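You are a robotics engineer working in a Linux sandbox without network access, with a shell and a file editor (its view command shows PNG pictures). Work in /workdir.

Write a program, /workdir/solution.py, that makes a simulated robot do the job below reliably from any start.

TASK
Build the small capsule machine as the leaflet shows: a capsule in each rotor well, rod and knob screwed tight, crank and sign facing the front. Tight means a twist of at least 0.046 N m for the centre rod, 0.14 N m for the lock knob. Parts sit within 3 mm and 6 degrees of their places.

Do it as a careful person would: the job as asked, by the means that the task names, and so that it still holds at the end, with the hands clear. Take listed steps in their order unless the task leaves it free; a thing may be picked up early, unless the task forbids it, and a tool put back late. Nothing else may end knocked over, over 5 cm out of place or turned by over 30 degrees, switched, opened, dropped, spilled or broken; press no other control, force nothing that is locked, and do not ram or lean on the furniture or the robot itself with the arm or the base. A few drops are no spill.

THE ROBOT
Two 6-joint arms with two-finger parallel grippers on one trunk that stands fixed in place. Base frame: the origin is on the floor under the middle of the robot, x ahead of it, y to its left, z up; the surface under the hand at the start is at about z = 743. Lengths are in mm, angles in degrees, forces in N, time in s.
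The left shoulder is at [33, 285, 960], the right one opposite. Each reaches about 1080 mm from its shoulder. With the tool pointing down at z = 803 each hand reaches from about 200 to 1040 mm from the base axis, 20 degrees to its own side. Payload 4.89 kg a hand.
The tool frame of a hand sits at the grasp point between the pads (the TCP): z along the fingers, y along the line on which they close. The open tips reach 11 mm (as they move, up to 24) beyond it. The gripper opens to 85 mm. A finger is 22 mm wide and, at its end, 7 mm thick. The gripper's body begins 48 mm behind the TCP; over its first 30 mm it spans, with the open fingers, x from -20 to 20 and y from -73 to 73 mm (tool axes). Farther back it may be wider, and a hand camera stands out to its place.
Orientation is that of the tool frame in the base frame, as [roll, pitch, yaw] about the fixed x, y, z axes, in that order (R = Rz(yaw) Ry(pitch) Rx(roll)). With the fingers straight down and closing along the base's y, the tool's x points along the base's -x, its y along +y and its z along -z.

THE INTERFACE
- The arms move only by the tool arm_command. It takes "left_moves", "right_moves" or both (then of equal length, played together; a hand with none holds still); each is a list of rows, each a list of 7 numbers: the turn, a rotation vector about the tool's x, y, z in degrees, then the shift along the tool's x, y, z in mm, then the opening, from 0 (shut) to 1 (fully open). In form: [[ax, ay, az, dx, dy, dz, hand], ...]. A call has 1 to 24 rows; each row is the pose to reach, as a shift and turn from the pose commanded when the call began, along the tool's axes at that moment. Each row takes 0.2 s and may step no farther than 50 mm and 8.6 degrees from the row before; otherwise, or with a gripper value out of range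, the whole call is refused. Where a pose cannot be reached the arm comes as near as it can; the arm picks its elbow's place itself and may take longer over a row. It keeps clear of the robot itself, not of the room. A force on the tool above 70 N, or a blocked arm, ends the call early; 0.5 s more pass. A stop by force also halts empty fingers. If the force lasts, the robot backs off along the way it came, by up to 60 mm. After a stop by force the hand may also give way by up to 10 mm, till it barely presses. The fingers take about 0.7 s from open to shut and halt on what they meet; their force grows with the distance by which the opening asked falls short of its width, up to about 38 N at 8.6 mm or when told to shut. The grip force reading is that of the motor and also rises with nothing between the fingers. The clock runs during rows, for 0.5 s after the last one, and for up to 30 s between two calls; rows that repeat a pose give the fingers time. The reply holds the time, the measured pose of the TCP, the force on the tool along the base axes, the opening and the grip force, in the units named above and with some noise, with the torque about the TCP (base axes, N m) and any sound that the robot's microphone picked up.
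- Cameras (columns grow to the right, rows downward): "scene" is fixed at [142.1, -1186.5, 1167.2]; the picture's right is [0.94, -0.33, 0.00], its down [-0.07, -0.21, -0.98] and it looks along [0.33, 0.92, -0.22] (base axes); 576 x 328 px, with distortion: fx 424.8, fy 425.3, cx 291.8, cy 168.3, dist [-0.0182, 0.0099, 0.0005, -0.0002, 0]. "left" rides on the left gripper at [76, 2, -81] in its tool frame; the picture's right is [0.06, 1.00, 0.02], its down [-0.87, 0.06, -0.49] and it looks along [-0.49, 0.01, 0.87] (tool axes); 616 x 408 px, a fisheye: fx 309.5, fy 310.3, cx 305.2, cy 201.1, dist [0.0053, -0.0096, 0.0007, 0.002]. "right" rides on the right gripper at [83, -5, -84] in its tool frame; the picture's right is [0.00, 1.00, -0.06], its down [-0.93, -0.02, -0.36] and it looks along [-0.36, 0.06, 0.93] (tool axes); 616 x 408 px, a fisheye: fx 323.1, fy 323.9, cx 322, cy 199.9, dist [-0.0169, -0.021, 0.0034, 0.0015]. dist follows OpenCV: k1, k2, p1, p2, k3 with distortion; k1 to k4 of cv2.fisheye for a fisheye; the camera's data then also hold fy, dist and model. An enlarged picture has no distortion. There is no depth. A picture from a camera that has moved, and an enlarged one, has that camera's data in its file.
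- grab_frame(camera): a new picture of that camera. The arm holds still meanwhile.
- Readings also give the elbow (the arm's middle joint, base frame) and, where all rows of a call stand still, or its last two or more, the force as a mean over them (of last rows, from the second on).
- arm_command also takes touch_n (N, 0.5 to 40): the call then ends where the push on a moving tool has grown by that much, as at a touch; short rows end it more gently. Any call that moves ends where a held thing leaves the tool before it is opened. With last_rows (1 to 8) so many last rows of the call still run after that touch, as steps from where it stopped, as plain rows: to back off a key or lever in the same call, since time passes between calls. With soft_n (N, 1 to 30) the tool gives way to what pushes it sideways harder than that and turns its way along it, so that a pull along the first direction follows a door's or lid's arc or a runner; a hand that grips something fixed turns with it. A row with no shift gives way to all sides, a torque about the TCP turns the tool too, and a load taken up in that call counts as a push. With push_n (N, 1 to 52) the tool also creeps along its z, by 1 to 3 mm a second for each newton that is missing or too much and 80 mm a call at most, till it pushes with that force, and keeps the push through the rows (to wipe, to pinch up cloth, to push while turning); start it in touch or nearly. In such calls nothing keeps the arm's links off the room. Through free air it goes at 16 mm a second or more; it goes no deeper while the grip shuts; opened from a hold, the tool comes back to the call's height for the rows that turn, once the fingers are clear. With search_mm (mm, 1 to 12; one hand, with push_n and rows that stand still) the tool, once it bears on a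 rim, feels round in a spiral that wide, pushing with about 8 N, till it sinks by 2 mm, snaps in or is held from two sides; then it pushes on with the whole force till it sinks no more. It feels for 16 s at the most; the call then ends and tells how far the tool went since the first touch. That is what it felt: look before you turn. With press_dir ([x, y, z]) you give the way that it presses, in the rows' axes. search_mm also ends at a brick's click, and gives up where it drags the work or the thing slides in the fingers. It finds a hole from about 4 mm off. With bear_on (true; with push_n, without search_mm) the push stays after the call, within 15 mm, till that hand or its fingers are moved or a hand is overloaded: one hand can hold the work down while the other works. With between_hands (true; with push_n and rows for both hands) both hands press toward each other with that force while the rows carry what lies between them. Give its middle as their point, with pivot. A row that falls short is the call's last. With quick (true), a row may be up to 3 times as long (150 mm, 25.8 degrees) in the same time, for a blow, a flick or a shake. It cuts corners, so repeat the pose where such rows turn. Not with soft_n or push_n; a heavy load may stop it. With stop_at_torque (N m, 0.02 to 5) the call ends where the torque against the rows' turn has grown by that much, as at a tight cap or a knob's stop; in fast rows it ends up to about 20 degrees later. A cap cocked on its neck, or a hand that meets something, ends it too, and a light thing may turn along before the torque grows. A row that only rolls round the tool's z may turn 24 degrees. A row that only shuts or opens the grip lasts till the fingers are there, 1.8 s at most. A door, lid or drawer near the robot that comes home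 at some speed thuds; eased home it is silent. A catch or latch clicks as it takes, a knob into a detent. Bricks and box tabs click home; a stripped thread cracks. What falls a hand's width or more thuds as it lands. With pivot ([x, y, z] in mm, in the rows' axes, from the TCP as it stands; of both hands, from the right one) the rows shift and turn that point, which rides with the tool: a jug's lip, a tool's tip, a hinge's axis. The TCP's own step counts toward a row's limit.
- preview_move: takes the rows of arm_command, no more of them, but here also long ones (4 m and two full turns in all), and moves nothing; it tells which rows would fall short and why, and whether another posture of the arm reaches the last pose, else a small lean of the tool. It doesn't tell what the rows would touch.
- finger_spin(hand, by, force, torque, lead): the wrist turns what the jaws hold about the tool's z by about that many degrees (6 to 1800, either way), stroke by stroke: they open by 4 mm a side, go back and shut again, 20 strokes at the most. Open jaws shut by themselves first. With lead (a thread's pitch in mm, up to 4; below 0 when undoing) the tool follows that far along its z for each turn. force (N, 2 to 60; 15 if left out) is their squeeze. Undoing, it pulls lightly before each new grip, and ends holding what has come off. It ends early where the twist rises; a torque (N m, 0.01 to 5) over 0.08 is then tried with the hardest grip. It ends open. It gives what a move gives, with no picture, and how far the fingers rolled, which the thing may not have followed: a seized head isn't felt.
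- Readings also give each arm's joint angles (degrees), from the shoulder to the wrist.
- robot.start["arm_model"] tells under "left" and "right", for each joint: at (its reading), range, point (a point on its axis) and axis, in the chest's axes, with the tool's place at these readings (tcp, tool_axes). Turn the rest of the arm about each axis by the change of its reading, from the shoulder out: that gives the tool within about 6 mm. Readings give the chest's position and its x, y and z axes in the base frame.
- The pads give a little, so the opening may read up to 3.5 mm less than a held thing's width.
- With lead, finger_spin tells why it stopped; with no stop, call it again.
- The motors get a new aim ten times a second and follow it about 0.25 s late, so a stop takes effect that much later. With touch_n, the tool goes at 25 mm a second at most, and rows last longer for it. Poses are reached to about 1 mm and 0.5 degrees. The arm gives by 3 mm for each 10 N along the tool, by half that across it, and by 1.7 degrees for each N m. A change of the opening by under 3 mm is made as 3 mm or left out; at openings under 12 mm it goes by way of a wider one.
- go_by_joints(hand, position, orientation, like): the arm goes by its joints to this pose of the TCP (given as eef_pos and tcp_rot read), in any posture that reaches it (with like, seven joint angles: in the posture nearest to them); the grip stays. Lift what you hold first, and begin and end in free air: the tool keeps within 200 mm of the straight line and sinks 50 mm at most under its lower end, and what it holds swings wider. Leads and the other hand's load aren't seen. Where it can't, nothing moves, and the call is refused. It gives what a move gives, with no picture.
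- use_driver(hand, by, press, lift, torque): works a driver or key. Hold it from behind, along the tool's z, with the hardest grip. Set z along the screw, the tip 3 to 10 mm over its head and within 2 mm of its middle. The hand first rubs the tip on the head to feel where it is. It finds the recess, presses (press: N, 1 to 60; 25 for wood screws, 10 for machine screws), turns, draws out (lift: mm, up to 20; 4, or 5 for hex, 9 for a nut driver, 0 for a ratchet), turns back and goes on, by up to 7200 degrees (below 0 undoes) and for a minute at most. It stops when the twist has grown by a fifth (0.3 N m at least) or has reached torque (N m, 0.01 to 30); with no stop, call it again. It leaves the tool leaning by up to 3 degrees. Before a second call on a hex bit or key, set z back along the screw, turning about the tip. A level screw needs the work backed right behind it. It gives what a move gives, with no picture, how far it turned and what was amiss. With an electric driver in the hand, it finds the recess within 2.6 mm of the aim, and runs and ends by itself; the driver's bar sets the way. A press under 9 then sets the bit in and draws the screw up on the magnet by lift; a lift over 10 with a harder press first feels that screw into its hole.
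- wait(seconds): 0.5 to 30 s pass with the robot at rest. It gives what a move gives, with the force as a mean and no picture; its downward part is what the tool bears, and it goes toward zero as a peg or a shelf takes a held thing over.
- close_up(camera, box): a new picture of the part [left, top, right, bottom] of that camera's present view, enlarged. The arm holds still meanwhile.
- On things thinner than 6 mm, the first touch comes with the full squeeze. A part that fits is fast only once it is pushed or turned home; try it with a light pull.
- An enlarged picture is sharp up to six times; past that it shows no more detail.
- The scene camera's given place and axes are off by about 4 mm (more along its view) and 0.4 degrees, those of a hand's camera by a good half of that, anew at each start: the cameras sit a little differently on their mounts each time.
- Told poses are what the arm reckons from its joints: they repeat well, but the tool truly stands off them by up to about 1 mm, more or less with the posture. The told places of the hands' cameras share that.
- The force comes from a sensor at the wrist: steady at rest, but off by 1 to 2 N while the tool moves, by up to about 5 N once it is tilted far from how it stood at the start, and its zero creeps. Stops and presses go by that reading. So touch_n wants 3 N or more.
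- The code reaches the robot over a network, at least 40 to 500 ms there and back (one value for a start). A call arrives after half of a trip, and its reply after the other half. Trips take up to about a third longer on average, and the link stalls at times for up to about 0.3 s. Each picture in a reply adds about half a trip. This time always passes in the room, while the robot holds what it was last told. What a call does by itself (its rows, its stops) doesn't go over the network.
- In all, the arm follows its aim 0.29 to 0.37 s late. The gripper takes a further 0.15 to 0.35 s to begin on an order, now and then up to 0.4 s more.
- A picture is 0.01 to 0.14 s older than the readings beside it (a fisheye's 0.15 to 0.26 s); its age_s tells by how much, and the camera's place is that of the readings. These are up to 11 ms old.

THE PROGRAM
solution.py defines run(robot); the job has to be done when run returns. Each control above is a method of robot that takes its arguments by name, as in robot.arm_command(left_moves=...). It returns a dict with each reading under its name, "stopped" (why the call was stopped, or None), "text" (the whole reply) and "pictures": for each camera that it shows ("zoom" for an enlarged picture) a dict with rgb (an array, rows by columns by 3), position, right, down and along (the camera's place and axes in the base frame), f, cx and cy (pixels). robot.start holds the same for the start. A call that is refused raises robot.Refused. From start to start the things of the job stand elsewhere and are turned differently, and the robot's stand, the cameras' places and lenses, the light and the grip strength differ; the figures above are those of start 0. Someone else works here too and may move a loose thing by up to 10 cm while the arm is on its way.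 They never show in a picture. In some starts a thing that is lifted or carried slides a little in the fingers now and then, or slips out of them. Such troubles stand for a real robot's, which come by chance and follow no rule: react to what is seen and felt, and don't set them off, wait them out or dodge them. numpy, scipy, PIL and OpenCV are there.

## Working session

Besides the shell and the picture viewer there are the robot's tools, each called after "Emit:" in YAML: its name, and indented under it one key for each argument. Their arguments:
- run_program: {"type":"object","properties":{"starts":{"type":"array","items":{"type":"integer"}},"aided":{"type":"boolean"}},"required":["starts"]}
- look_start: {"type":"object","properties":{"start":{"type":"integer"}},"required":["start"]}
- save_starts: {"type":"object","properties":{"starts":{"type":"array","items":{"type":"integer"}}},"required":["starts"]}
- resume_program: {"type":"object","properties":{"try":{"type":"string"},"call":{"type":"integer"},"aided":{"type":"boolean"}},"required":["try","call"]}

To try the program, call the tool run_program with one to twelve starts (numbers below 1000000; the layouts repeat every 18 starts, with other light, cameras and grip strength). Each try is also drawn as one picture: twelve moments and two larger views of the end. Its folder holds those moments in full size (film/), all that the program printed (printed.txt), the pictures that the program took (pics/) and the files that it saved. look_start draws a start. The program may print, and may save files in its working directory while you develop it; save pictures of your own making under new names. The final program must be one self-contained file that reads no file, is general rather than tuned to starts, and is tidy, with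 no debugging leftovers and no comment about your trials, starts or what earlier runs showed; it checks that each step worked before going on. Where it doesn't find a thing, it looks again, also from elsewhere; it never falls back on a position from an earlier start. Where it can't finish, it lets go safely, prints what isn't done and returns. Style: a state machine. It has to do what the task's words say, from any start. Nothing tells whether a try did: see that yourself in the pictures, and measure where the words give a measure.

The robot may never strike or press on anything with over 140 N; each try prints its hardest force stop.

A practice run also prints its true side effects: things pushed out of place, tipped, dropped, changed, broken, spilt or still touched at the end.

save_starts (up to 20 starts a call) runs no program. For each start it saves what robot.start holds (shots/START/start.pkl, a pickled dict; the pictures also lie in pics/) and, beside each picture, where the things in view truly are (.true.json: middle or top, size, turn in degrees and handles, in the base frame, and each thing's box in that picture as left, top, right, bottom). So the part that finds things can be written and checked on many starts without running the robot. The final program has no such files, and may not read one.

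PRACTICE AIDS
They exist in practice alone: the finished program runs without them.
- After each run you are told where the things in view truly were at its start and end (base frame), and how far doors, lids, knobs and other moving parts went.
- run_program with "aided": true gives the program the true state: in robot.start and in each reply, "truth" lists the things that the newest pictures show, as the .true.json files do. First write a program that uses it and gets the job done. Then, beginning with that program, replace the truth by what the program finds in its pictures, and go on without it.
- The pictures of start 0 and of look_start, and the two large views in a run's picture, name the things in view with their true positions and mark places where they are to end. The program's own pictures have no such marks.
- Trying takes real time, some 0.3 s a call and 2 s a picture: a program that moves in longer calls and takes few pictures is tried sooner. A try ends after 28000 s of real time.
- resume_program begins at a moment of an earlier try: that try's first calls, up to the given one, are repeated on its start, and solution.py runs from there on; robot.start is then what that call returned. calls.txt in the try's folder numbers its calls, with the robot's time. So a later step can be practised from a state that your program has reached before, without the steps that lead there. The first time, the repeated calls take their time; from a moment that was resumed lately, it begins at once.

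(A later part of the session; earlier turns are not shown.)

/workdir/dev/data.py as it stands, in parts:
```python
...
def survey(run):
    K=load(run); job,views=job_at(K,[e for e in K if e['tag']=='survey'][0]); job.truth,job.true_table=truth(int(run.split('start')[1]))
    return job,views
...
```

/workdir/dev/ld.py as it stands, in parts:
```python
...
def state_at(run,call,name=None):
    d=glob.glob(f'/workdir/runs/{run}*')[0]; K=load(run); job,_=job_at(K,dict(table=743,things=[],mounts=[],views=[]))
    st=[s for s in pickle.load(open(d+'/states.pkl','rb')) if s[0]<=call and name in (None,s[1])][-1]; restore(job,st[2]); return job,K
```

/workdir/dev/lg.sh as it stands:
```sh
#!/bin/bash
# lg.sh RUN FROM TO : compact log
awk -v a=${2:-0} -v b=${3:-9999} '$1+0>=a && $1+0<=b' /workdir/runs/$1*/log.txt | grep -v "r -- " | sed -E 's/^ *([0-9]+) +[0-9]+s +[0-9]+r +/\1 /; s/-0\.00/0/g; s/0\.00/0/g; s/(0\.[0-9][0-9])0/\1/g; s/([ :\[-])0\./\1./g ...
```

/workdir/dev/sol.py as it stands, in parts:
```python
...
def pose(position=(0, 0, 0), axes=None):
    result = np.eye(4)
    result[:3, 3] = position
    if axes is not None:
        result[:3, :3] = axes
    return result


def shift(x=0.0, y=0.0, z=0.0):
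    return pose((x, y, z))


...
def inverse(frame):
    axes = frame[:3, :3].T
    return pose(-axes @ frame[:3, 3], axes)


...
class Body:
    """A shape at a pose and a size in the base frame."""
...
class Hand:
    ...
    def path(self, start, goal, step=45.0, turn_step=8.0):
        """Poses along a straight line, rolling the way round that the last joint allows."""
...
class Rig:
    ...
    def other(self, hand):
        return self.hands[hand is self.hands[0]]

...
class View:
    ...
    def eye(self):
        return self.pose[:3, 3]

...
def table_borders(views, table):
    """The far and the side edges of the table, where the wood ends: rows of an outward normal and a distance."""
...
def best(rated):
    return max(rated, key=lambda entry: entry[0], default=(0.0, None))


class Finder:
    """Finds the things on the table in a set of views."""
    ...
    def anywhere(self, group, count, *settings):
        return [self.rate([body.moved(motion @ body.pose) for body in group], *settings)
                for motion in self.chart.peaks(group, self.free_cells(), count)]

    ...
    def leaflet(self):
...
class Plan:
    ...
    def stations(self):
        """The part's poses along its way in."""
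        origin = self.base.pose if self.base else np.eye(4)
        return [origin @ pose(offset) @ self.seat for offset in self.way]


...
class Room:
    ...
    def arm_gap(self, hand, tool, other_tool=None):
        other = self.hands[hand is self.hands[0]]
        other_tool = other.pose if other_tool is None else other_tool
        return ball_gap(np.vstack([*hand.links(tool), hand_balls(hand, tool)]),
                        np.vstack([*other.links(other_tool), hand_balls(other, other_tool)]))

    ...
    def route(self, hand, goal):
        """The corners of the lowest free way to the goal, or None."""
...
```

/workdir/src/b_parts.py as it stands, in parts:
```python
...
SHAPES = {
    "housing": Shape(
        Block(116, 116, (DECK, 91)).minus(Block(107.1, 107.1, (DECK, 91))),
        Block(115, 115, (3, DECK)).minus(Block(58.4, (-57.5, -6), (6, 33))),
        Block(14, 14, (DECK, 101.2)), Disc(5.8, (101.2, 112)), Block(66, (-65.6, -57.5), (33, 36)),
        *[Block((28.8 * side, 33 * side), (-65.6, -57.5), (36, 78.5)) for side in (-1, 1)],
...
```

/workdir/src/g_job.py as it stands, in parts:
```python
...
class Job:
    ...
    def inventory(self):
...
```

Emit:
run_program:
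  starts: [73,75,76,80,81,82,83,84,85,86,87,88]

```text
start 73: the program did not end by itself; ended at 514 s after 153 calls; force stops 0; side effects: wr ball2 is still touched; picture: runs/014_start73/film.png
truly, at the start (base frame, mm): machine housing middle [560.0, 70.0, 795.0], turned 131.0 degrees; prize scoop middle [467.0, -95.0, 751.0], turned -166.0 degrees; coin plate middle [762.0, -239.0, 748.0], turned 141.0 degrees; capsule rotor middle [415.0, 230.0, 754.0], turned -99.0 degrees; mini capsule middle [647.0, 405.0, 753.0], turned 62.0 degrees; mini capsule middle [578.0, 321.0, 761.0], turned 93.0 degrees; mini capsule middle [579.0, 284.0, 761.0], turned -137.0 degrees; mini capsule middle [579.0, 246.0, 761.0], turned 174.0 degrees; rotor guard middle [706.0, 184.0, 749.0], turned 43.0 degrees; capsule hopper middle [781.0, 3.0, 781.0], turned -176.0 degrees; hopper cover middle [837.0, -128.0, 750.0], turned 105.0 degrees; header sign middle [597.0, -250.0, 768.0], turned 101.0 degrees; centre rod middle [580.0, 209.0, 789.0], turned 73.0 degrees; lock knob middle [507.0, 458.0, 750.0], turned -77.0 degrees; slotted holder middle [589.0, -209.0, 747.0], turned -79.0 degrees; capsule holder middle [578.0, 290.0, 747.0], turned -89.0 degrees
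truly, at the end (base frame, mm): machine housing middle [558.0, 70.0, 795.0], turned 130.0 degrees; prize scoop middle [587.0, 93.0, 756.0], turned 130.0 degrees; coin plate middle [608.0, 111.0, 800.0], turned 130.0 degrees; capsule rotor middle [555.0, 67.0, 838.0], turned -140.0 degrees; mini capsule middle [647.0, 405.0, 753.0], turned 62.0 degrees; mini capsule middle [532.0, 48.0, 837.0], turned 52.0 degrees; mini capsule middle [536.0, 91.0, 879.0], turned -154.0 degrees; mini capsule middle [580.0, 247.0, 761.0], turned 174.0 degrees; rotor guard middle [706.0, 184.0, 749.0], turned 43.0 degrees; capsule hopper middle [781.0, 3.0, 781.0], turned -176.0 degrees; hopper cover middle [837.0, -128.0, 750.0], turned 105.0 degrees; header sign middle [597.0, -250.0, 768.0], turned 101.0 degrees; centre rod middle [555.0, 67.0, 887.0], turned 37.0 degrees; lock knob middle [507.0, 458.0, 750.0], turned -77.0 degrees; capsule holder middle [579.0, 290.0, 747.0], turned -89.0 degrees; slotted holder middle [589.0, -209.0, 747.0], turned -79.0 degrees

start 75: the program ran to its end; ended at 532 s after 158 calls; force stops 0; side effects: none; picture: runs/014_start75/film.png
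truly, at the start (base frame, mm): machine housing middle [606.0, -125.0, 788.0], turned 120.0 degrees; prize scoop middle [352.0, -79.0, 745.0], turned 119.0 degrees; coin plate middle [440.0, -231.0, 742.0], turned 151.0 degrees; capsule rotor middle [434.0, 59.0, 748.0], turned -96.0 degrees; mini capsule middle [616.0, 172.0, 755.0], turned 130.0 degrees; mini capsule middle [607.0, 137.0, 755.0], turned 78.0 degrees; mini capsule middle [597.0, 102.0, 755.0], turned 100.0 degrees; mini capsule middle [587.0, 67.0, 755.0], turned -22.0 degrees; rotor guard middle [480.0, -71.0, 743.0], turned -171.0 degrees; capsule hopper middle [585.0, -308.0, 774.0], turned -140.0 degrees; hopper cover middle [511.0, -488.0, 744.0], turned -36.0 degrees; header sign middle [337.0, -526.0, 761.0], turned 75.0 degrees; centre rod middle [578.0, 31.0, 782.0], turned 104.0 degrees; lock knob middle [508.0, 234.0, 743.0], turned -74.0 degrees; leaflet middle [810.0, 172.0, 871.0], turned -91.0 degrees; capsule holder middle [598.0, 108.0, 741.0], turned -105.0 degrees
truly, at the end (base frame, mm): machine housing middle [606.0, -125.0, 788.0], turned 120.0 degrees; prize scoop middle [352.0, -79.0, 745.0], turned 119.0 degrees; coin plate middle [424.0, -243.0, 744.0], turned -143.0 degrees; capsule rotor middle [434.0, 59.0, 748.0], turned -96.0 degrees; mini capsule middle [616.0, 172.0, 755.0], turned 130.0 degrees; mini capsule middle [607.0, 137.0, 755.0], turned 78.0 degrees; mini capsule middle [597.0, 102.0, 755.0], turned 100.0 degrees; mini capsule middle [587.0, 67.0, 755.0], turned -22.0 degrees; rotor guard middle [480.0, -71.0, 743.0], turned -171.0 degrees; capsule hopper middle [585.0, -308.0, 774.0], turned -140.0 degrees; hopper cover middle [511.0, -488.0, 744.0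], turned -36.0 degrees; header sign middle [337.0, -526.0, 761.0], turned 75.0 degrees; centre rod middle [578.0, 31.0, 782.0], turned 104.0 degrees; lock knob middle [508.0, 234.0, 743.0], turned -74.0 degrees; slotted holder middle [348.0, -487.0, 741.0], turned -105.0 degrees; capsule holder middle [598.0, 108.0, 741.0], turned -105.0 degrees
plate: it is not on its seat
plate: no hand can bring it to its seat
plate: no hand can bring it to its seat
plate: no hand can bring it to its seat
plate: no hand can bring it to its seat
plate: no hand can bring it to its seat
Not done: plate, scoop, rotor, rod, capsule, capsule, capsule, capsule, guard, hopper, cover, knob, sign

start 76: the program ran to its end; ended at 1045 s after 317 calls; force stops 0; side effects: none; picture: runs/014_start76/film.png
truly, at the start (base frame, mm): machine housing middle [701.0, -184.0, 799.0], turned -41.0 degrees; prize scoop middle [569.0, 272.0, 757.0], turned -128.0 degrees; coin plate middle [507.0, -204.0, 755.0], turned 27.0 degrees; capsule rotor middle [499.0, 46.0, 760.0], turned -101.0 degrees; mini capsule middle [675.0, 96.0, 767.0], turned 110.0 degrees; mini capsule middle [678.0, 60.0, 767.0], turned -62.0 degrees; mini capsule middle [681.0, 25.0, 767.0], turned -28.0 degrees; mini capsule middle [684.0, -11.0, 767.0], turned -73.0 degrees; rotor guard middle [624.0, -321.0, 756.0], turned 135.0 degrees; capsule hopper middle [492.0, -91.0, 786.0], turned -87.0 degrees; hopper cover middle [717.0, -435.0, 756.0], turned -48.0 degrees; header sign middle [459.0, -449.0, 773.0], turned 86.0 degrees; centre rod middle [687.0, -46.0, 794.0], turned -86.0 degrees; lock knob middle [580.0, 117.0, 756.0], turned -97.0 degrees; slotted holder middle [462.0, -410.0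, 754.0], turned -94.0 degrees; capsule holder middle [680.0, 30.0, 754.0], turned -85.0 degrees
truly, at the end (base frame, mm): machine housing middle [763.0, -195.0, 799.0], turned -42.0 degrees; prize scoop middle [739.0, -222.0, 762.0], turned 138.0 degrees; coin plate middle [721.0, -240.0, 804.0], turned -42.0 degrees; capsule rotor middle [765.0, -192.0, 840.0], turned -132.0 degrees; mini capsule middle [786.0, -171.0, 839.0], turned 84.0 degrees; mini capsule middle [745.0, -173.0, 839.0], turned -96.0 degrees; mini capsule middle [746.0, -215.0, 839.0], turned -47.0 degrees; mini capsule middle [787.0, -212.0, 839.0], turned -102.0 degrees; rotor guard middle [766.0, -192.0, 863.0], turned 143.0 degrees; capsule hopper middle [766.0, -192.0, 865.0], turned -132.0 degrees; hopper cover middle [765.0, -192.0, 910.0], turned -42.0 degrees; header sign middle [792.0, -163.0, 932.0], turned -42.0 degrees; centre rod middle [765.0, -192.0, 887.0], turned 84.0 degrees; lock knob middle [765.0, -192.0, 930.0], turned -46.0 degrees; slotted holder middle [462.0, -410.0, 754.0], turned -94.0 degrees
The machine is built.

start 80: the program did not end by itself; ended at 70 s after 36 calls; force stops 0; side effects: none; picture: runs/014_start80/film.png
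truly, at the start (base frame, mm): machine housing middle [453.0, -87.0, 795.0], turned 6.0 degrees; prize scoop middle [525.0, -310.0, 751.0], turned -178.0 degrees; coin plate middle [558.0, -233.0, 748.0], turned 47.0 degrees; capsule rotor middle [459.0, 41.0, 754.0], turned 37.0 degrees; mini capsule middle [602.0, 147.0, 761.0], turned -64.0 degrees; mini capsule middle [621.0, 115.0, 761.0], turned 123.0 degrees; mini capsule middle [639.0, 82.0, 761.0], turned -107.0 degrees; mini capsule middle [657.0, 49.0, 761.0], turned -34.0 degrees; rotor guard middle [466.0, 177.0, 749.0], turned 150.0 degrees; capsule hopper middle [674.0, -92.0, 781.0], turned 94.0 degrees; hopper cover middle [635.0, -468.0, 750.0], turned 20.0 degrees; header sign middle [422.0, -506.0, 768.0], turned 66.0 degrees; centre rod middle [675.0, 17.0, 789.0], turned -136.0 degrees; lock knob middle [496.0, 335.0, 749.0], turned 164.0 degrees; capsule holder middle [636.0, 87.0, 747.0], turned -61.0 degrees; leaflet middle [862.0, 165.0, 867.0], turned -94.0 degrees
truly, at the end (base frame, mm): machine housing middle [453.0, -87.0, 795.0], turned 6.0 degrees; prize scoop middle [525.0, -310.0, 751.0], turned -178.0 degrees; coin plate middle [558.0, -233.0, 748.0], turned 47.0 degrees; capsule rotor middle [459.0, 41.0, 754.0], turned 37.0 degrees; mini capsule middle [602.0, 147.0, 761.0], turned -64.0 degrees; mini capsule middle [621.0, 115.0, 761.0], turned 123.0 degrees; mini capsule middle [639.0, 82.0, 761.0], turned -107.0 degrees; mini capsule middle [657.0, 49.0, 761.0], turned -34.0 degrees; rotor guard middle [466.0, 177.0, 749.0], turned 150.0 degrees; capsule hopper middle [674.0, -92.0, 781.0], turned 94.0 degrees; hopper cover middle [635.0, -468.0, 750.0], turned 20.0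 degrees; header sign middle [422.0, -506.0, 768.0], turned 66.0 degrees; centre rod middle [675.0, 17.0, 789.0], turned -136.0 degrees; lock knob middle [496.0, 335.0, 749.0], turned 164.0 degrees; capsule holder middle [636.0, 87.0, 747.0], turned -61.0 degrees; slotted holder middle [439.0, -468.0, 747.0], turned -114.0 degrees

start 81: the program did not end by itself; ended at 80 s after 36 calls; force stops 0; side effects: none; picture: runs/014_start81/film.png
truly, at the start (base frame, mm): machine housing middle [709.0, -110.0, 788.0], turned -165.0 degrees; prize scoop middle [882.0, 34.0, 746.0], turned -107.0 degrees; coin plate middle [564.0, -186.0, 743.0], turned 131.0 degrees; capsule rotor middle [645.0, 95.0, 749.0], turned -42.0 degrees; mini capsule middle [803.0, 214.0, 755.0], turned -71.0 degrees; mini capsule middle [799.0, 178.0, 755.0], turned -179.0 degrees; mini capsule middle [795.0, 143.0, 755.0], turned -81.0 degrees; mini capsule middle [791.0, 107.0, 755.0], turned -136.0 degrees; rotor guard middle [648.0, -271.0, 744.0], turned -17.0 degrees; capsule hopper middle [885.0, -162.0, 775.0], turned 89.0 degrees; hopper cover middle [827.0, -488.0, 745.0], turned 48.0 degrees; header sign middle [587.0, -438.0, 762.0], turned 79.0 degrees; centre rod middle [786.0, 72.0, 783.0], turned -94.0 degrees; lock knob middle [713.0, 283.0, 744.0], turned -53.0 degrees; capsule holder middle [796.0, 148.0, 742.0], turned -97.0 degrees; slotted holder middle [595.0, -399.0, 742.0], turned -101.0 degrees
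truly, at the end (base frame, mm): machine housing middle [709.0, -110.0, 788.0], turned -165.0 degrees; prize scoop middle [882.0, 34.0, 746.0], turned -107.0 degrees; coin plate middle [564.0, -186.0, 743.0], turned 131.0 degrees; capsule rotor middle [645.0, 95.0, 749.0], turned -42.0 degrees; mini capsule middle [803.0, 214.0, 755.0], turned -71.0 degrees; mini capsule middle [799.0, 178.0, 755.0], turned -179.0 degrees; mini capsule middle [795.0, 143.0, 755.0], turned -81.0 degrees; mini capsule middle [791.0, 107.0, 755.0], turned -136.0 degrees; rotor guard middle [648.0, -271.0, 744.0], turned -17.0 degrees; capsule hopper middle [885.0, -162.0, 775.0], turned 89.0 degrees; hopper cover middle [827.0, -488.0, 745.0], turned 48.0 degrees; header sign middle [587.0, -438.0, 762.0], turned 79.0 degrees; centre rod middle [786.0, 72.0, 783.0], turned -94.0 degrees; lock knob middle [713.0, 283.0, 744.0], turned -53.0 degrees; slotted holder middle [595.0, -399.0, 742.0], turned -101.0 degrees; capsule holder middle [796.0, 148.0, 742.0], turned -97.0 degrees

start 82: the program ran to its end; ended at 1078 s after 330 calls; force stops 0; side effects: none; picture: runs/014_start82/film.png
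truly, at the start (base frame, mm): machine housing middle [775.0, 54.0, 803.0], turned 98.0 degrees; prize scoop middle [629.0, 158.0, 760.0], turned 86.0 degrees; coin plate middle [511.0, -107.0, 758.0], turned 81.0 degrees; capsule rotor middle [770.0, -336.0, 763.0], turned -108.0 degrees; mini capsule middle [865.0, 452.0, 762.0], turned -53.0 degrees; mini capsule middle [770.0, 350.0, 770.0], turned 63.0 degrees; mini capsule middle [785.0, 317.0, 770.0], turned -62.0 degrees; mini capsule middle [800.0, 284.0, 770.0], turned -91.0 degrees; rotor guard middle [677.0, 416.0, 759.0], turned -6.0 degrees; capsule hopper middle [561.0, -6.0, 789.0], turned 1.0 degrees; hopper cover middle [645.0, 294.0, 760.0], turned -169.0 degrees; header sign middle [652.0, -241.0, 777.0], turned 67.0 degrees; centre rod middle [815.0, 251.0, 798.0], turned 53.0 degrees; lock knob middle [760.0, 482.0, 759.0], turned -115.0 degrees; capsule holder middle [782.0, 322.0, 757.0], turned -65.0 degrees; slotted holder middle [668.0, -204.0, 757.0], turned -113.0 degrees
truly, at the end (base frame, mm): machine housing middle [756.0, 32.0, 803.0], turned 32.0 degrees; prize scoop middle [776.0, 1.0, 765.0], turned -148.0 degrees; coin plate middle [789.0, -21.0, 808.0], turned 32.0 degrees; capsule rotor middle [754.0, 35.0, 844.0], turned -57.0 degrees; mini capsule middle [779.0, 51.0, 843.0], turned -67.0 degrees; mini capsule middle [739.0, 60.0, 843.0], turned 52.0 degrees; mini capsule middle [730.0, 19.0, 843.0], turned -22.0 degrees; mini capsule middle [771.0, 11.0, 843.0], turned -124.0 degrees; rotor guard middle [754.0, 35.0, 868.0], turned -31.0 degrees; capsule hopper middle [754.0, 35.0, 870.0], turned 32.0 degrees; hopper cover middle [754.0, 35.0, 915.0], turned 32.0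 degrees; header sign middle [734.0, 68.0, 938.0], turned 32.0 degrees; centre rod middle [754.0, 35.0, 892.0], turned -86.0 degrees; lock knob middle [754.0, 35.0, 936.0], turned 17.0 degrees
The machine is built.

start 83: the program did not end by itself; ended at 223 s after 103 calls; force stops 0; side effects: wr wheel is still touched; picture: runs/014_start83/film.png
truly, at the start (base frame, mm): machine housing middle [820.0, -207.0, 800.0], turned -6.0 degrees; prize scoop middle [640.0, -181.0, 758.0], turned 143.0 degrees; coin plate middle [486.0, -182.0, 756.0], turned 104.0 degrees; capsule rotor middle [590.0, 101.0, 761.0], turned -93.0 degrees; mini capsule middle [759.0, 278.0, 760.0], turned -3.0 degrees; mini capsule middle [728.0, 30.0, 768.0], turned -85.0 degrees; mini capsule middle [722.0, -5.0, 768.0], turned 153.0 degrees; mini capsule middle [717.0, -40.0, 768.0], turned 92.0 degrees; rotor guard middle [484.0, -64.0, 756.0], turned -162.0 degrees; capsule hopper middle [678.0, -333.0, 787.0], turned 43.0 degrees; hopper cover middle [726.0, -549.0, 757.0], turned 132.0 degrees; header sign middle [498.0, -419.0, 774.0], turned 83.0 degrees; centre rod middle [712.0, -75.0, 795.0], turned -64.0 degrees; lock knob middle [627.0, 263.0, 757.0], turned -125.0 degrees; slotted holder middle [503.0, -380.0, 755.0], turned -97.0 degrees; capsule holder middle [723.0, 1.0, 755.0], turned -99.0 degrees
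truly, at the end (base frame, mm): machine housing middle [601.0, -41.0, 800.0], turned -6.0 degrees; prize scoop middle [597.0, -76.0, 763.0], turned 174.0 degrees; coin plate middle [594.0, -102.0, 805.0], turned -6.0 degrees; capsule rotor middle [601.0, -38.0, 861.0], turned -96.0 degrees; mini capsule middle [759.0, 278.0, 760.0], turned -3.0 degrees; mini capsule middle [728.0, 30.0, 768.0], turned -85.0 degrees; mini capsule middle [722.0, -5.0, 768.0], turned 153.0 degrees; mini capsule middle [717.0, -40.0, 768.0], turned 92.0 degrees; rotor guard middle [484.0, -64.0, 756.0], turned -162.0 degrees; capsule hopper middle [678.0, -333.0, 787.0], turned 43.0 degrees; hopper cover middle [726.0, -549.0, 757.0], turned 132.0 degrees; header sign middle [498.0, -419.0, 774.0], turned 83.0 degrees; centre rod middle [712.0, -75.0, 795.0], turned -64.0 degrees; lock knob middle [627.0, 263.0, 757.0], turned -125.0 degrees; capsule holder middle [723.0, 1.0, 755.0], turned -99.0 degrees; slotted holder middle [503.0, -380.0, 755.0], turned -97.0 degrees

start 84: the program did not end by itself; ended at 76 s after 36 calls; force stops 0; side effects: none; picture: runs/014_start84/film.png
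truly, at the start (base frame, mm): machine housing middle [577.0, 23.0, 791.0], turned -93.0 degrees; prize scoop middle [446.0, -13.0, 747.0], turned 106.0 degrees; coin plate middle [506.0, -452.0, 745.0], turned 41.0 degrees; capsule rotor middle [380.0, 149.0, 750.0], turned -14.0 degrees; mini capsule middle [477.0, 266.0, 749.0], turned 112.0 degrees; mini capsule middle [550.0, 262.0, 758.0], turned -159.0 degrees; mini capsule middle [542.0, 226.0, 758.0], turned 175.0 degrees; mini capsule middle [534.0, 189.0, 758.0], turned -65.0 degrees; rotor guard middle [414.0, 344.0, 746.0], turned -129.0 degrees; capsule hopper middle [609.0, -139.0, 777.0], turned -148.0 degrees; hopper cover middle [809.0, -288.0, 747.0], turned 84.0 degrees; header sign middle [507.0, -259.0, 764.0], turned 131.0 degrees; centre rod middle [526.0, 153.0, 786.0], turned 69.0 degrees; lock knob middle [362.0, 382.0, 746.0], turned 147.0 degrees; leaflet middle [726.0, 401.0, 875.0], turned -68.0 degrees; slotted holder middle [480.0, -228.0, 744.0], turned -49.0 degrees
truly, at the end (base frame, mm): machine housing middle [577.0, 23.0, 791.0], turned -93.0 degrees; prize scoop middle [446.0, -13.0, 747.0], turned 106.0 degrees; coin plate middle [506.0, -452.0, 745.0], turned 41.0 degrees; capsule rotor middle [380.0, 149.0, 750.0], turned -14.0 degrees; mini capsule middle [477.0, 266.0, 749.0], turned 112.0 degrees; mini capsule middle [550.0, 262.0, 758.0], turned -159.0 degrees; mini capsule middle [542.0, 226.0, 758.0], turned 175.0 degrees; mini capsule middle [534.0, 189.0, 758.0], turned -65.0 degrees; rotor guard middle [414.0, 344.0, 746.0], turned -129.0 degrees; capsule hopper middle [609.0, -139.0, 777.0], turned -148.0 degrees; hopper cover middle [809.0, -288.0,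 747.0], turned 84.0 degrees; header sign middle [507.0, -259.0, 764.0], turned 131.0 degrees; centre rod middle [526.0, 153.0, 786.0], turned 69.0 degrees; lock knob middle [362.0, 382.0, 746.0], turned 147.0 degrees; slotted holder middle [480.0, -228.0, 744.0], turned -49.0 degrees; capsule holder middle [543.0, 231.0, 744.0], turned -103.0 degrees

start 85: the program ran to its end; ended at 659 s after 232 calls; force stops 0; side effects: none; picture: runs/014_start85/film.png
truly, at the start (base frame, mm): machine housing middle [653.0, 92.0, 793.0], turned 35.0 degrees; prize scoop middle [414.0, 412.0, 751.0], turned -136.0 degrees; coin plate middle [507.0, 19.0, 748.0], turned 174.0 degrees; capsule rotor middle [492.0, 279.0, 753.0], turned -112.0 degrees; mini capsule middle [641.0, 430.0, 760.0], turned -7.0 degrees; mini capsule middle [635.0, 394.0, 760.0], turned -142.0 degrees; mini capsule middle [628.0, 358.0, 760.0], turned 69.0 degrees; mini capsule middle [622.0, 322.0, 760.0], turned -151.0 degrees; rotor guard middle [436.0, 110.0, 749.0], turned -28.0 degrees; capsule hopper middle [643.0, -97.0, 780.0], turned 49.0 degrees; hopper cover middle [624.0, -278.0, 750.0], turned 111.0 degrees; header sign middle [441.0, -281.0, 767.0], turned 96.0 degrees; centre rod middle [616.0, 286.0, 788.0], turned 0.0 degrees; lock knob middle [512.0, 396.0, 749.0], turned -95.0 degrees; slotted holder middle [436.0, -241.0, 747.0], turned -84.0 degrees; capsule holder middle [630.0, 364.0, 747.0], turned -100.0 degrees
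truly, at the end (base frame, mm): machine housing middle [669.0, 100.0, 793.0], turned 34.0 degrees; prize scoop middle [415.0, 412.0, 751.0], turned -136.0 degrees; coin plate middle [705.0, 48.0, 799.0], turned 34.0 degrees; capsule rotor middle [492.0, 279.0, 753.0], turned -112.0 degrees; mini capsule middle [643.0, 430.0, 760.0], turned -7.0 degrees; mini capsule middle [637.0, 394.0, 760.0], turned -143.0 degrees; mini capsule middle [630.0, 358.0, 760.0], turned 68.0 degrees; mini capsule middle [623.0, 322.0, 760.0], turned -151.0 degrees; rotor guard middle [436.0, 110.0, 749.0], turned -28.0 degrees; capsule hopper middle [643.0, -97.0, 780.0], turned 49.0 degrees; hopper cover middle [624.0, -278.0, 750.0], turned 111.0 degrees; header sign middle [441.0, -281.0, 767.0], turned 96.0 degrees; centre rod middle [617.0, 286.0, 788.0], turned 0.0 degrees; lock knob middle [512.0, 396.0, 749.0], turned -95.0 degrees; slotted holder middle [436.0, -241.0, 747.0], turned -84.0 degrees; capsule holder middle [631.0, 364.0, 747.0], turned -100.0 degrees
plate: it slipped out of the fingers
scoop: no hand can bring it to its seat
scoop: the right hand did not arrive: None
scoop: no hand can bring it to its seat
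scoop: no hand can bring it to its seat
scoop: the right hand did not arrive: None
scoop: no hand can bring it to its seat
scoop: no hand can bring it to its seat
Not done: scoop, rotor, rod, capsule, capsule, capsule, capsule, guard, hopper, cover, knob, sign

start 86: the program did not end by itself; ended at 74 s after 33 calls; force stops 0; side effects: none; picture: runs/014_start86/film.png
truly, at the start (base frame, mm): machine housing middle [746.0, 124.0, 789.0], turned -156.0 degrees; prize scoop middle [783.0, -283.0, 745.0], turned -125.0 degrees; coin plate middle [567.0, -78.0, 742.0], turned 80.0 degrees; capsule rotor middle [605.0, 93.0, 748.0], turned -89.0 degrees; mini capsule middle [625.0, 351.0, 755.0], turned 61.0 degrees; mini capsule middle [632.0, 314.0, 755.0], turned -71.0 degrees; mini capsule middle [638.0, 277.0, 755.0], turned -125.0 degrees; mini capsule middle [645.0, 239.0, 755.0], turned 120.0 degrees; rotor guard middle [489.0, 385.0, 743.0], turned 160.0 degrees; capsule hopper middle [545.0, -286.0, 775.0], turned -77.0 degrees; hopper cover middle [927.0, -261.0, 744.0], turned -43.0 degrees; header sign middle [652.0, -302.0, 762.0], turned 98.0 degrees; centre rod middle [651.0, 202.0, 783.0], turned 70.0 degrees; lock knob middle [499.0, 287.0, 743.0], turned -56.0 degrees; capsule holder middle [637.0, 282.0, 741.0], turned -80.0 degrees; leaflet middle [841.0, 442.0, 865.0], turned -83.0 degrees
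truly, at the end (base frame, mm): machine housing middle [746.0, 124.0, 789.0], turned -156.0 degrees; prize scoop middle [783.0, -283.0, 745.0], turned -125.0 degrees; coin plate middle [567.0, -78.0, 742.0], turned 80.0 degrees; capsule rotor middle [605.0, 93.0, 748.0], turned -89.0 degrees; mini capsule middle [625.0, 351.0, 755.0], turned 61.0 degrees; mini capsule middle [632.0, 314.0, 755.0], turned -71.0 degrees; mini capsule middle [638.0, 277.0, 755.0], turned -125.0 degrees; mini capsule middle [645.0, 239.0, 755.0], turned 120.0 degrees; rotor guard middle [489.0, 385.0, 743.0], turned 160.0 degrees; capsule hopper middle [545.0, -286.0, 775.0], turned -77.0 degrees; hopper cover middle [927.0, -261.0, 744.0], turned -43.0 degrees; header sign middle [652.0, -302.0, 762.0], turned 98.0 degrees; centre rod middle [651.0, 202.0, 783.0], turned 70.0 degrees; lock knob middle [499.0, 287.0, 743.0], turned -56.0 degrees; capsule holder middle [637.0, 282.0, 741.0], turned -80.0 degrees

start 87: the program did not end by itself; ended at 74 s after 34 calls; force stops 0; side effects: none; picture: runs/014_start87/film.png
truly, at the start (base frame, mm): machine housing middle [595.0, -28.0, 797.0], turned -145.0 degrees; prize scoop middle [836.0, -92.0, 755.0], turned -154.0 degrees; coin plate middle [642.0, -203.0, 752.0], turned -88.0 degrees; capsule rotor middle [517.0, 151.0, 757.0], turned -109.0 degrees; mini capsule middle [772.0, 266.0, 764.0], turned 63.0 degrees; mini capsule middle [759.0, 232.0, 764.0], turned -81.0 degrees; mini capsule middle [747.0, 198.0, 764.0], turned -81.0 degrees; mini capsule middle [735.0, 165.0, 764.0], turned 99.0 degrees; rotor guard middle [570.0, 313.0, 753.0], turned 56.0 degrees; capsule hopper middle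 [799.0, -274.0, 783.0], turned 175.0 degrees; hopper cover middle [776.0, -485.0, 754.0], turned -55.0 degrees; header sign middle [559.0, -383.0, 771.0], turned 60.0 degrees; centre rod middle [722.0, 131.0, 792.0], turned -130.0 degrees; lock knob middle [489.0, 229.0, 753.0], turned -55.0 degrees; slotted holder middle [579.0, -349.0, 751.0], turned -120.0 degrees; capsule holder middle [749.0, 204.0, 751.0], turned -110.0 degrees
truly, at the end (base frame, mm): machine housing middle [595.0, -28.0, 797.0], turned -145.0 degrees; prize scoop middle [836.0, -92.0, 755.0], turned -154.0 degrees; coin plate middle [642.0, -203.0, 752.0], turned -88.0 degrees; capsule rotor middle [517.0, 151.0, 757.0], turned -109.0 degrees; mini capsule middle [772.0, 266.0, 764.0], turned 63.0 degrees; mini capsule middle [759.0, 232.0, 764.0], turned -81.0 degrees; mini capsule middle [747.0, 198.0, 764.0], turned -81.0 degrees; mini capsule middle [735.0, 165.0, 764.0], turned 99.0 degrees; rotor guard middle [570.0, 313.0, 753.0], turned 56.0 degrees; capsule hopper middle [799.0, -274.0, 783.0], turned 175.0 degrees; hopper cover middle [776.0, -485.0, 754.0], turned -55.0 degrees; header sign middle [559.0, -383.0, 771.0], turned 60.0 degrees; centre rod middle [722.0, 131.0, 792.0], turned -130.0 degrees; lock knob middle [489.0, 229.0, 753.0], turned -55.0 degrees

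start 88: the program did not end by itself; ended at 76 s after 36 calls; force stops 0; side effects: none; picture: runs/014_start88/film.png
truly, at the start (base frame, mm): machine housing middle [437.0, -161.0, 800.0], turned -148.0 degrees; prize scoop middle [605.0, -139.0, 757.0], turned -43.0 degrees; coin plate middle [426.0, -283.0, 755.0], turned -14.0 degrees; capsule rotor middle [461.0, 56.0, 760.0], turned -149.0 degrees; mini capsule middle [633.0, 174.0, 767.0], turned 155.0 degrees; mini capsule middle [635.0, 137.0, 767.0], turned -135.0 degrees; mini capsule middle [637.0, 101.0, 767.0], turned -3.0 degrees; mini capsule middle [639.0, 65.0, 767.0], turned -19.0 degrees; rotor guard middle [397.0, 232.0, 756.0], turned 13.0 degrees; capsule hopper middle [595.0, -321.0, 786.0], turned 29.0 degrees; hopper cover middle [635.0, -557.0, 756.0], turned 68.0 degrees; header sign middle [385.0, -451.0, 774.0], turned 62.0 degrees; centre rod middle [641.0, 29.0, 794.0], turned 59.0 degrees; lock knob middle [504.0, 187.0, 756.0], turned -117.0 degrees; capsule holder middle [637.0, 107.0, 754.0], turned -87.0 degrees; slotted holder middle [403.0, -416.0, 754.0], turned -118.0 degrees
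truly, at the end (base frame, mm): machine housing middle [437.0, -161.0, 800.0], turned -148.0 degrees; prize scoop middle [605.0, -139.0, 757.0], turned -43.0 degrees; coin plate middle [426.0, -283.0, 755.0], turned -14.0 degrees; capsule rotor middle [461.0, 56.0, 760.0], turned -149.0 degrees; mini capsule middle [633.0, 174.0, 767.0], turned 155.0 degrees; mini capsule middle [635.0, 137.0, 767.0], turned -135.0 degrees; mini capsule middle [637.0, 101.0, 767.0], turned -3.0 degrees; mini capsule middle [639.0, 65.0, 767.0], turned -19.0 degrees; rotor guard middle [397.0, 232.0, 756.0], turned 13.0 degrees; capsule hopper middle [595.0, -321.0, 786.0], turned 29.0 degrees; hopper cover middle [635.0, -557.0, 756.0], turned 68.0 degrees; header sign middle [385.0, -451.0, 774.0], turned 62.0 degrees; centre rod middle [641.0, 29.0, 794.0], turned 59.0 degrees; lock knob middle [504.0, 187.0, 756.0], turned -117.0 degrees; slotted holder middle [403.0, -416.0, 754.0], turned -118.0 degrees; capsule holder middle [637.0, 107.0, 754.0], turned -87.0 degrees
```

```bash
cd /workdir; cat /sys/fs/cgroup/memory.events /sys/fs/cgroup/memory.peak /sys/fs/cgroup/memory.max 2>/dev/null; ls runs/014_start80; tail -3 runs/014_start80/printed.txt; cd dev; export OMP_NUM_THREADS=1; /usr/bin/time -v python3 t6.py 012_start36 2>&1 | grep "start36\|Maximum res" ; python3 -c "
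import resource,sol
print(resource.getrusage(resource.RUSAGE_SELF).ru_maxrss)"; df -h /workdir | tail -1; du -sh /workdir/runs
```

```text
calls.txt
film
film.png
pics
printed.txt
solution.py
81032
/dev/vda        252G  2.8G   79G   4% /
1.3G	/workdir/runs
```

```bash
cd /workdir; for s in 75 76 82 85; do dev/lg.sh 014_start$s 0 37 170 | grep "locks\|calib"; done; dev/lg.sh 014_start75 36 80 150 | grep -v "find \|things"; echo;  dev/lg.sh 014_start85 36 140 150 | grep -v "find \|things\|machine ("
```

```text
36 locks (0.834 .902 .833 .876 .863 .862 .845 .925)
36 calib .873 .967 [602.94 -127.78 733.12] ([-1.26 1.53 .94 -.24 -.08 -.09] [-1.40 .37 -1.54 .10 .10 .23]) 119.9
36 locks (0.885 .948 .807 .825 .848 .815 .809 .819)
36 calib .841 .938 [703.29 -181.45 745.84] ([-1.70 1.15 -.75 -.13 .07 .13] [-.46 -2.55 -3.56 -.10 -.01 -.43]) -40.6
36 locks (0.857 .906 .858 .853 .855 .827 .795 .821)
36 calib .846 .954 [770.94 52.84 746.91] ([-.05 .85 5.44 -.14 -.26 -.05] [-1.56 -2.52 2.49 -.08 -.09 -.03]) 98.0
36 locks (0.771 .869 .776 .76 .94 .867 .816 .892)
36 calib .831 .964 [651.10 95.48 738.70] ([-2.43 -.03 -.22 -.25 -.03 0] [-.62 .48 -.04 -.09 -.11 .06]) 34.8
36 locks (0.834 .902 .833 .876 .863 .862 .845 .925)
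36 calib .873 .967 [602.94 -127.78 733.12] ([-1.26 1.53 .94 -.24 -.08 -.09] [-1.40 .37 -1.54 .10 .10 .23]) 119.9
36 awkward 10
36 better 0 [596.82 -98.16] 59.9
36 plan housing right None 00 31.5 [0 0 0]
39 hover .528 .67 [.01 .12 .04 0 0 -179.98]
39 awkward 0
39 plan plate left seat 3.5 72.2 [0 0 21.34]
45 hover .611 .962 [.71 -.57 1.49 0 -.12 -.09]
48 grip 53.6 54.2 [.25 -.05 -.28] [.60 .80 -.10]
53 machine (0.897 .602) .698 [-.62 .03 -.32 -.05] [-.63 1.21 -.34]
53 in hand .681 .547 [.10 -.44 -.38 -.43 -.22 .03] ()
56 machine (0.847 .611) .695 [-.19 .48 -.44 -.01] [-.26 1.66 -.41]
56 in hand .689 .52 [.04 .77 .03 .42 .03 -.16] ()
57 insert .241 [.08 .47 .24] [.30 .50 -.10]
61 machine (0.908 .704) .776 [.05 -.32 -.50 .03] [-.62 1.29 -.42]
61 SEATED plate .239 .282 [-.22 .34 -2.10 .30 .13 -.17]
61 TROUBLE it is not on its seat
77 housing .627 ([601.90 -128.15 733.65] 119.9 .967)
77 awkward 11
77 better 1 [596.82 -98.16] 59.9
77 plan housing right None 00 31.5 [0 0 0]
80 hover .505 .674 [-.23 -.96 -.29 0 0 -179.93]
80 awkward 1
80 TROUBLE no hand can bring it to its seat

36 locks (0.771 .869 .776 .76 .94 .867 .816 .892)
36 calib .831 .964 [651.10 95.48 738.70] ([-2.43 -.03 -.22 -.25 -.03 0] [-.62 .48 -.04 -.09 -.11 .06]) 34.8
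36 awkward 10
36 better 0 [677.91 123.01] 34.8
36 plan housing left None 00 31.5 [0 0 0]
39 hover .399 .752 [-.30 .49 .05 0 0 .05]
42 grip 13.3 13.5 [-.33 -.07 .08] [-1.90 -.90 .30]
44 > arm_command (stopped in row 4 (left hand): the held thing left the tool; the commanded pose is now the measured one)
44 TROUBLE it slipped out of the fingers
60 housing .096 ([668.50 95.36 773.55] 130.5 .964)
76 housing .163 ([668.39 103.65 772.28] 124.4 .964)
76 awkward 10
76 better 0 [678.42 116.69] 154.4
76 plan housing left None 00 31.5 [0 0 0]
79 hover .398 .759 [.84 .98 .13 0 0 -90.16]
79 awkward 0
79 plan plate left seat 00 17.7 [0 0 19.29]
84 hover .544 .783 [1.17 .72 .18 0 -.65 -.49]
87 grip 7.5 7.7 [-.36 -.10 .18] [.20 .70 .90]
92 in hand .57 .549 [-.47 .22 1.21 .09 .17 -.01] ()
95 in hand .608 .54 [.26 .41 -.82 .48 -.04 -.03] ()
96 insert .312 [.04 .43 .31] [-.20 .20 -.10]
100 SEATED plate .597 .557 [-.54 .12 .18 .68 -.06 -.09]
100 TROUBLE no hand can bring it to its seat
116 housing .556 ([667.58 103.35 738.54] 34.4 .964)
116 plan scoop right seat 2.0 72.0 [0 -9.72 1.25]
119 hover .573 .946 [-.67 1.32 -.50 0 0 .24]
122 grip 53.6 54.0 [-.09 .26 -.18] [.70 .10 .30]
124 > arm_command (right hand out of reach, approached as far as the arm can: row 8 (row 8: the arm would meet the other arm; short by 4.0 mm and .0 d
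126 TROUBLE the right hand did not arrive: None
127 > arm_command (right hand out of reach, approached as far as the arm can: row 22 (row 22: the arm would meet the other arm; short by 21.0 mm and .
128 > arm_command (right hand out of reach, approached as far as the arm can: row 1 (row 1: the arm would meet the other arm; short by 19.0 mm and .0 
130 > arm_command (stopped in row 10 (right hand): touch)
```

```bash
cd /workdir/dev; export OMP_NUM_THREADS=1; cat > t10.py <<'EOF'
from data import *
import resource,sol
m=lambda t:print(t,resource.getrusage(resource.RUSAGE_SELF).ru_maxrss//1000,round(time.process_time()))
sol.log=lambda *a:None
job,views=survey('014_start76'); room=job.room; m('load')
room.borders=table_borders(views,743); m('borders'); room.things=[]
F=Finder(views,room); F.leaflet(); m('leaf')
job.housing=Body(SHAPES["housing"], shift(z=743), 0.96, "housing")
_,H=best(F.anywhere([job.housing],2,8.0,4.0,(8,0,0,20,0.04))); m('housing')
room.table=745.8; room.scale=.938; job.machine={H:np.eye(4)}; room.things=[H]; job.views=views; job.inventory(); m('inv')
print([{k:(v.nbytes>>20) for k,v in w.edge_maps.items()} for w in views])
job,K=state_at('014_start85',123,'CARRY'); room=job.room; h=job.plan.hand; o=job.rig.other(h)
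print(h.pose[:3,3],o.pose[:3,3],o.pose[:3,2]); goal=job.plan.stations()[0]@inverse(h.hold); way=room.route(h,goal)
print([w[:3,3] for w in way]); print([round(room.arm_gap(h,t)) for a,b in zip([h.aim]+way,way) for t in h.path(a,b,20)])
EOF
python3 t10.py; cd ..; dev/lg.sh 014_start85 100 130 420 | grep "things\|arm_c"
```

```text
load 106 0
borders 273 1
leaf 478 10
housing 553 15
inv 635 32
[{(2, 1): 2, (1, 0): 11, (1, 1): 11}, {(2, 1): 2, (1, 0): 11, (1, 2): 11, (1, 1): 11}, {(2, 1): 2, (1, 0): 11, (1, 1): 11}, {(2, 1): 2, (1, 0): 11, (1, 2): 11}, {(2, 1): 2, (1, 0): 11}, {(1, 2): 11, (1, 0): 11}, {(1, 2): 11, (1, 0): 11, (2, 1): 2, (1, 1): 11}, {(1, 1): 11, (1, 0): 11}, {(2, 1): 2, (1, 0): 11}, {(1, 2): 11, (1, 0): 11, (1, 1): 11}]
[435.5 392.  803.5] [818.7 147.8 980.2] [-0.16 -0.27 -0.95]
[array([435.25, 392.04, 833.3 ]), array([397.5 , 310.34, 903.3 ]), array([674.96, -66.37, 903.3 ]), array([752.98, -21.5 , 808.83]), array([752.98, -21.5 , 778.83])]
[68, 57, 46, 36, 27, 20, 16, 10, 23, 35, 48, 62, 77, 92, 107, 116, 127, 139, 144, 138, 130, 123, 118, 114, 111, 110, 110, 112, 116, 121, 127, 134, 125, 117, 110, 104, 99, 90, 82, 87, 93]
116 things leaflet:875,304,133/-82 cover:624,-279,11/110 rotor:493,279,16/-20 scoop:416,413,12/43 guard:437,111,11/129 capsule_holder:630,365,9/80 sign_holder:437,-241,8/96 capsule:623,322,22/94 capsule:630,359,22/78 capsule:636,394,22/78 capsule:643,430,22/76 knob:513,397,9/-122 hopper:643,-97,42/-131 sign:442,-281,28/97 rod:616,286,49/90
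124 > arm_command (right hand out of reach, approached as far as the arm can: row 8 (row 8: the arm would meet the other arm; short by 4.0 mm and .0 degrees))
127 > arm_command (right hand out of reach, approached as far as the arm can: row 22 (row 22: the arm would meet the other arm; short by 21.0 mm and .0 degrees))
128 > arm_command (right hand out of reach, approached as far as the arm can: row 1 (row 1: the arm would meet the other arm; short by 19.0 mm and .0 degrees))
130 > arm_command (stopped in row 10 (right hand): touch)
```

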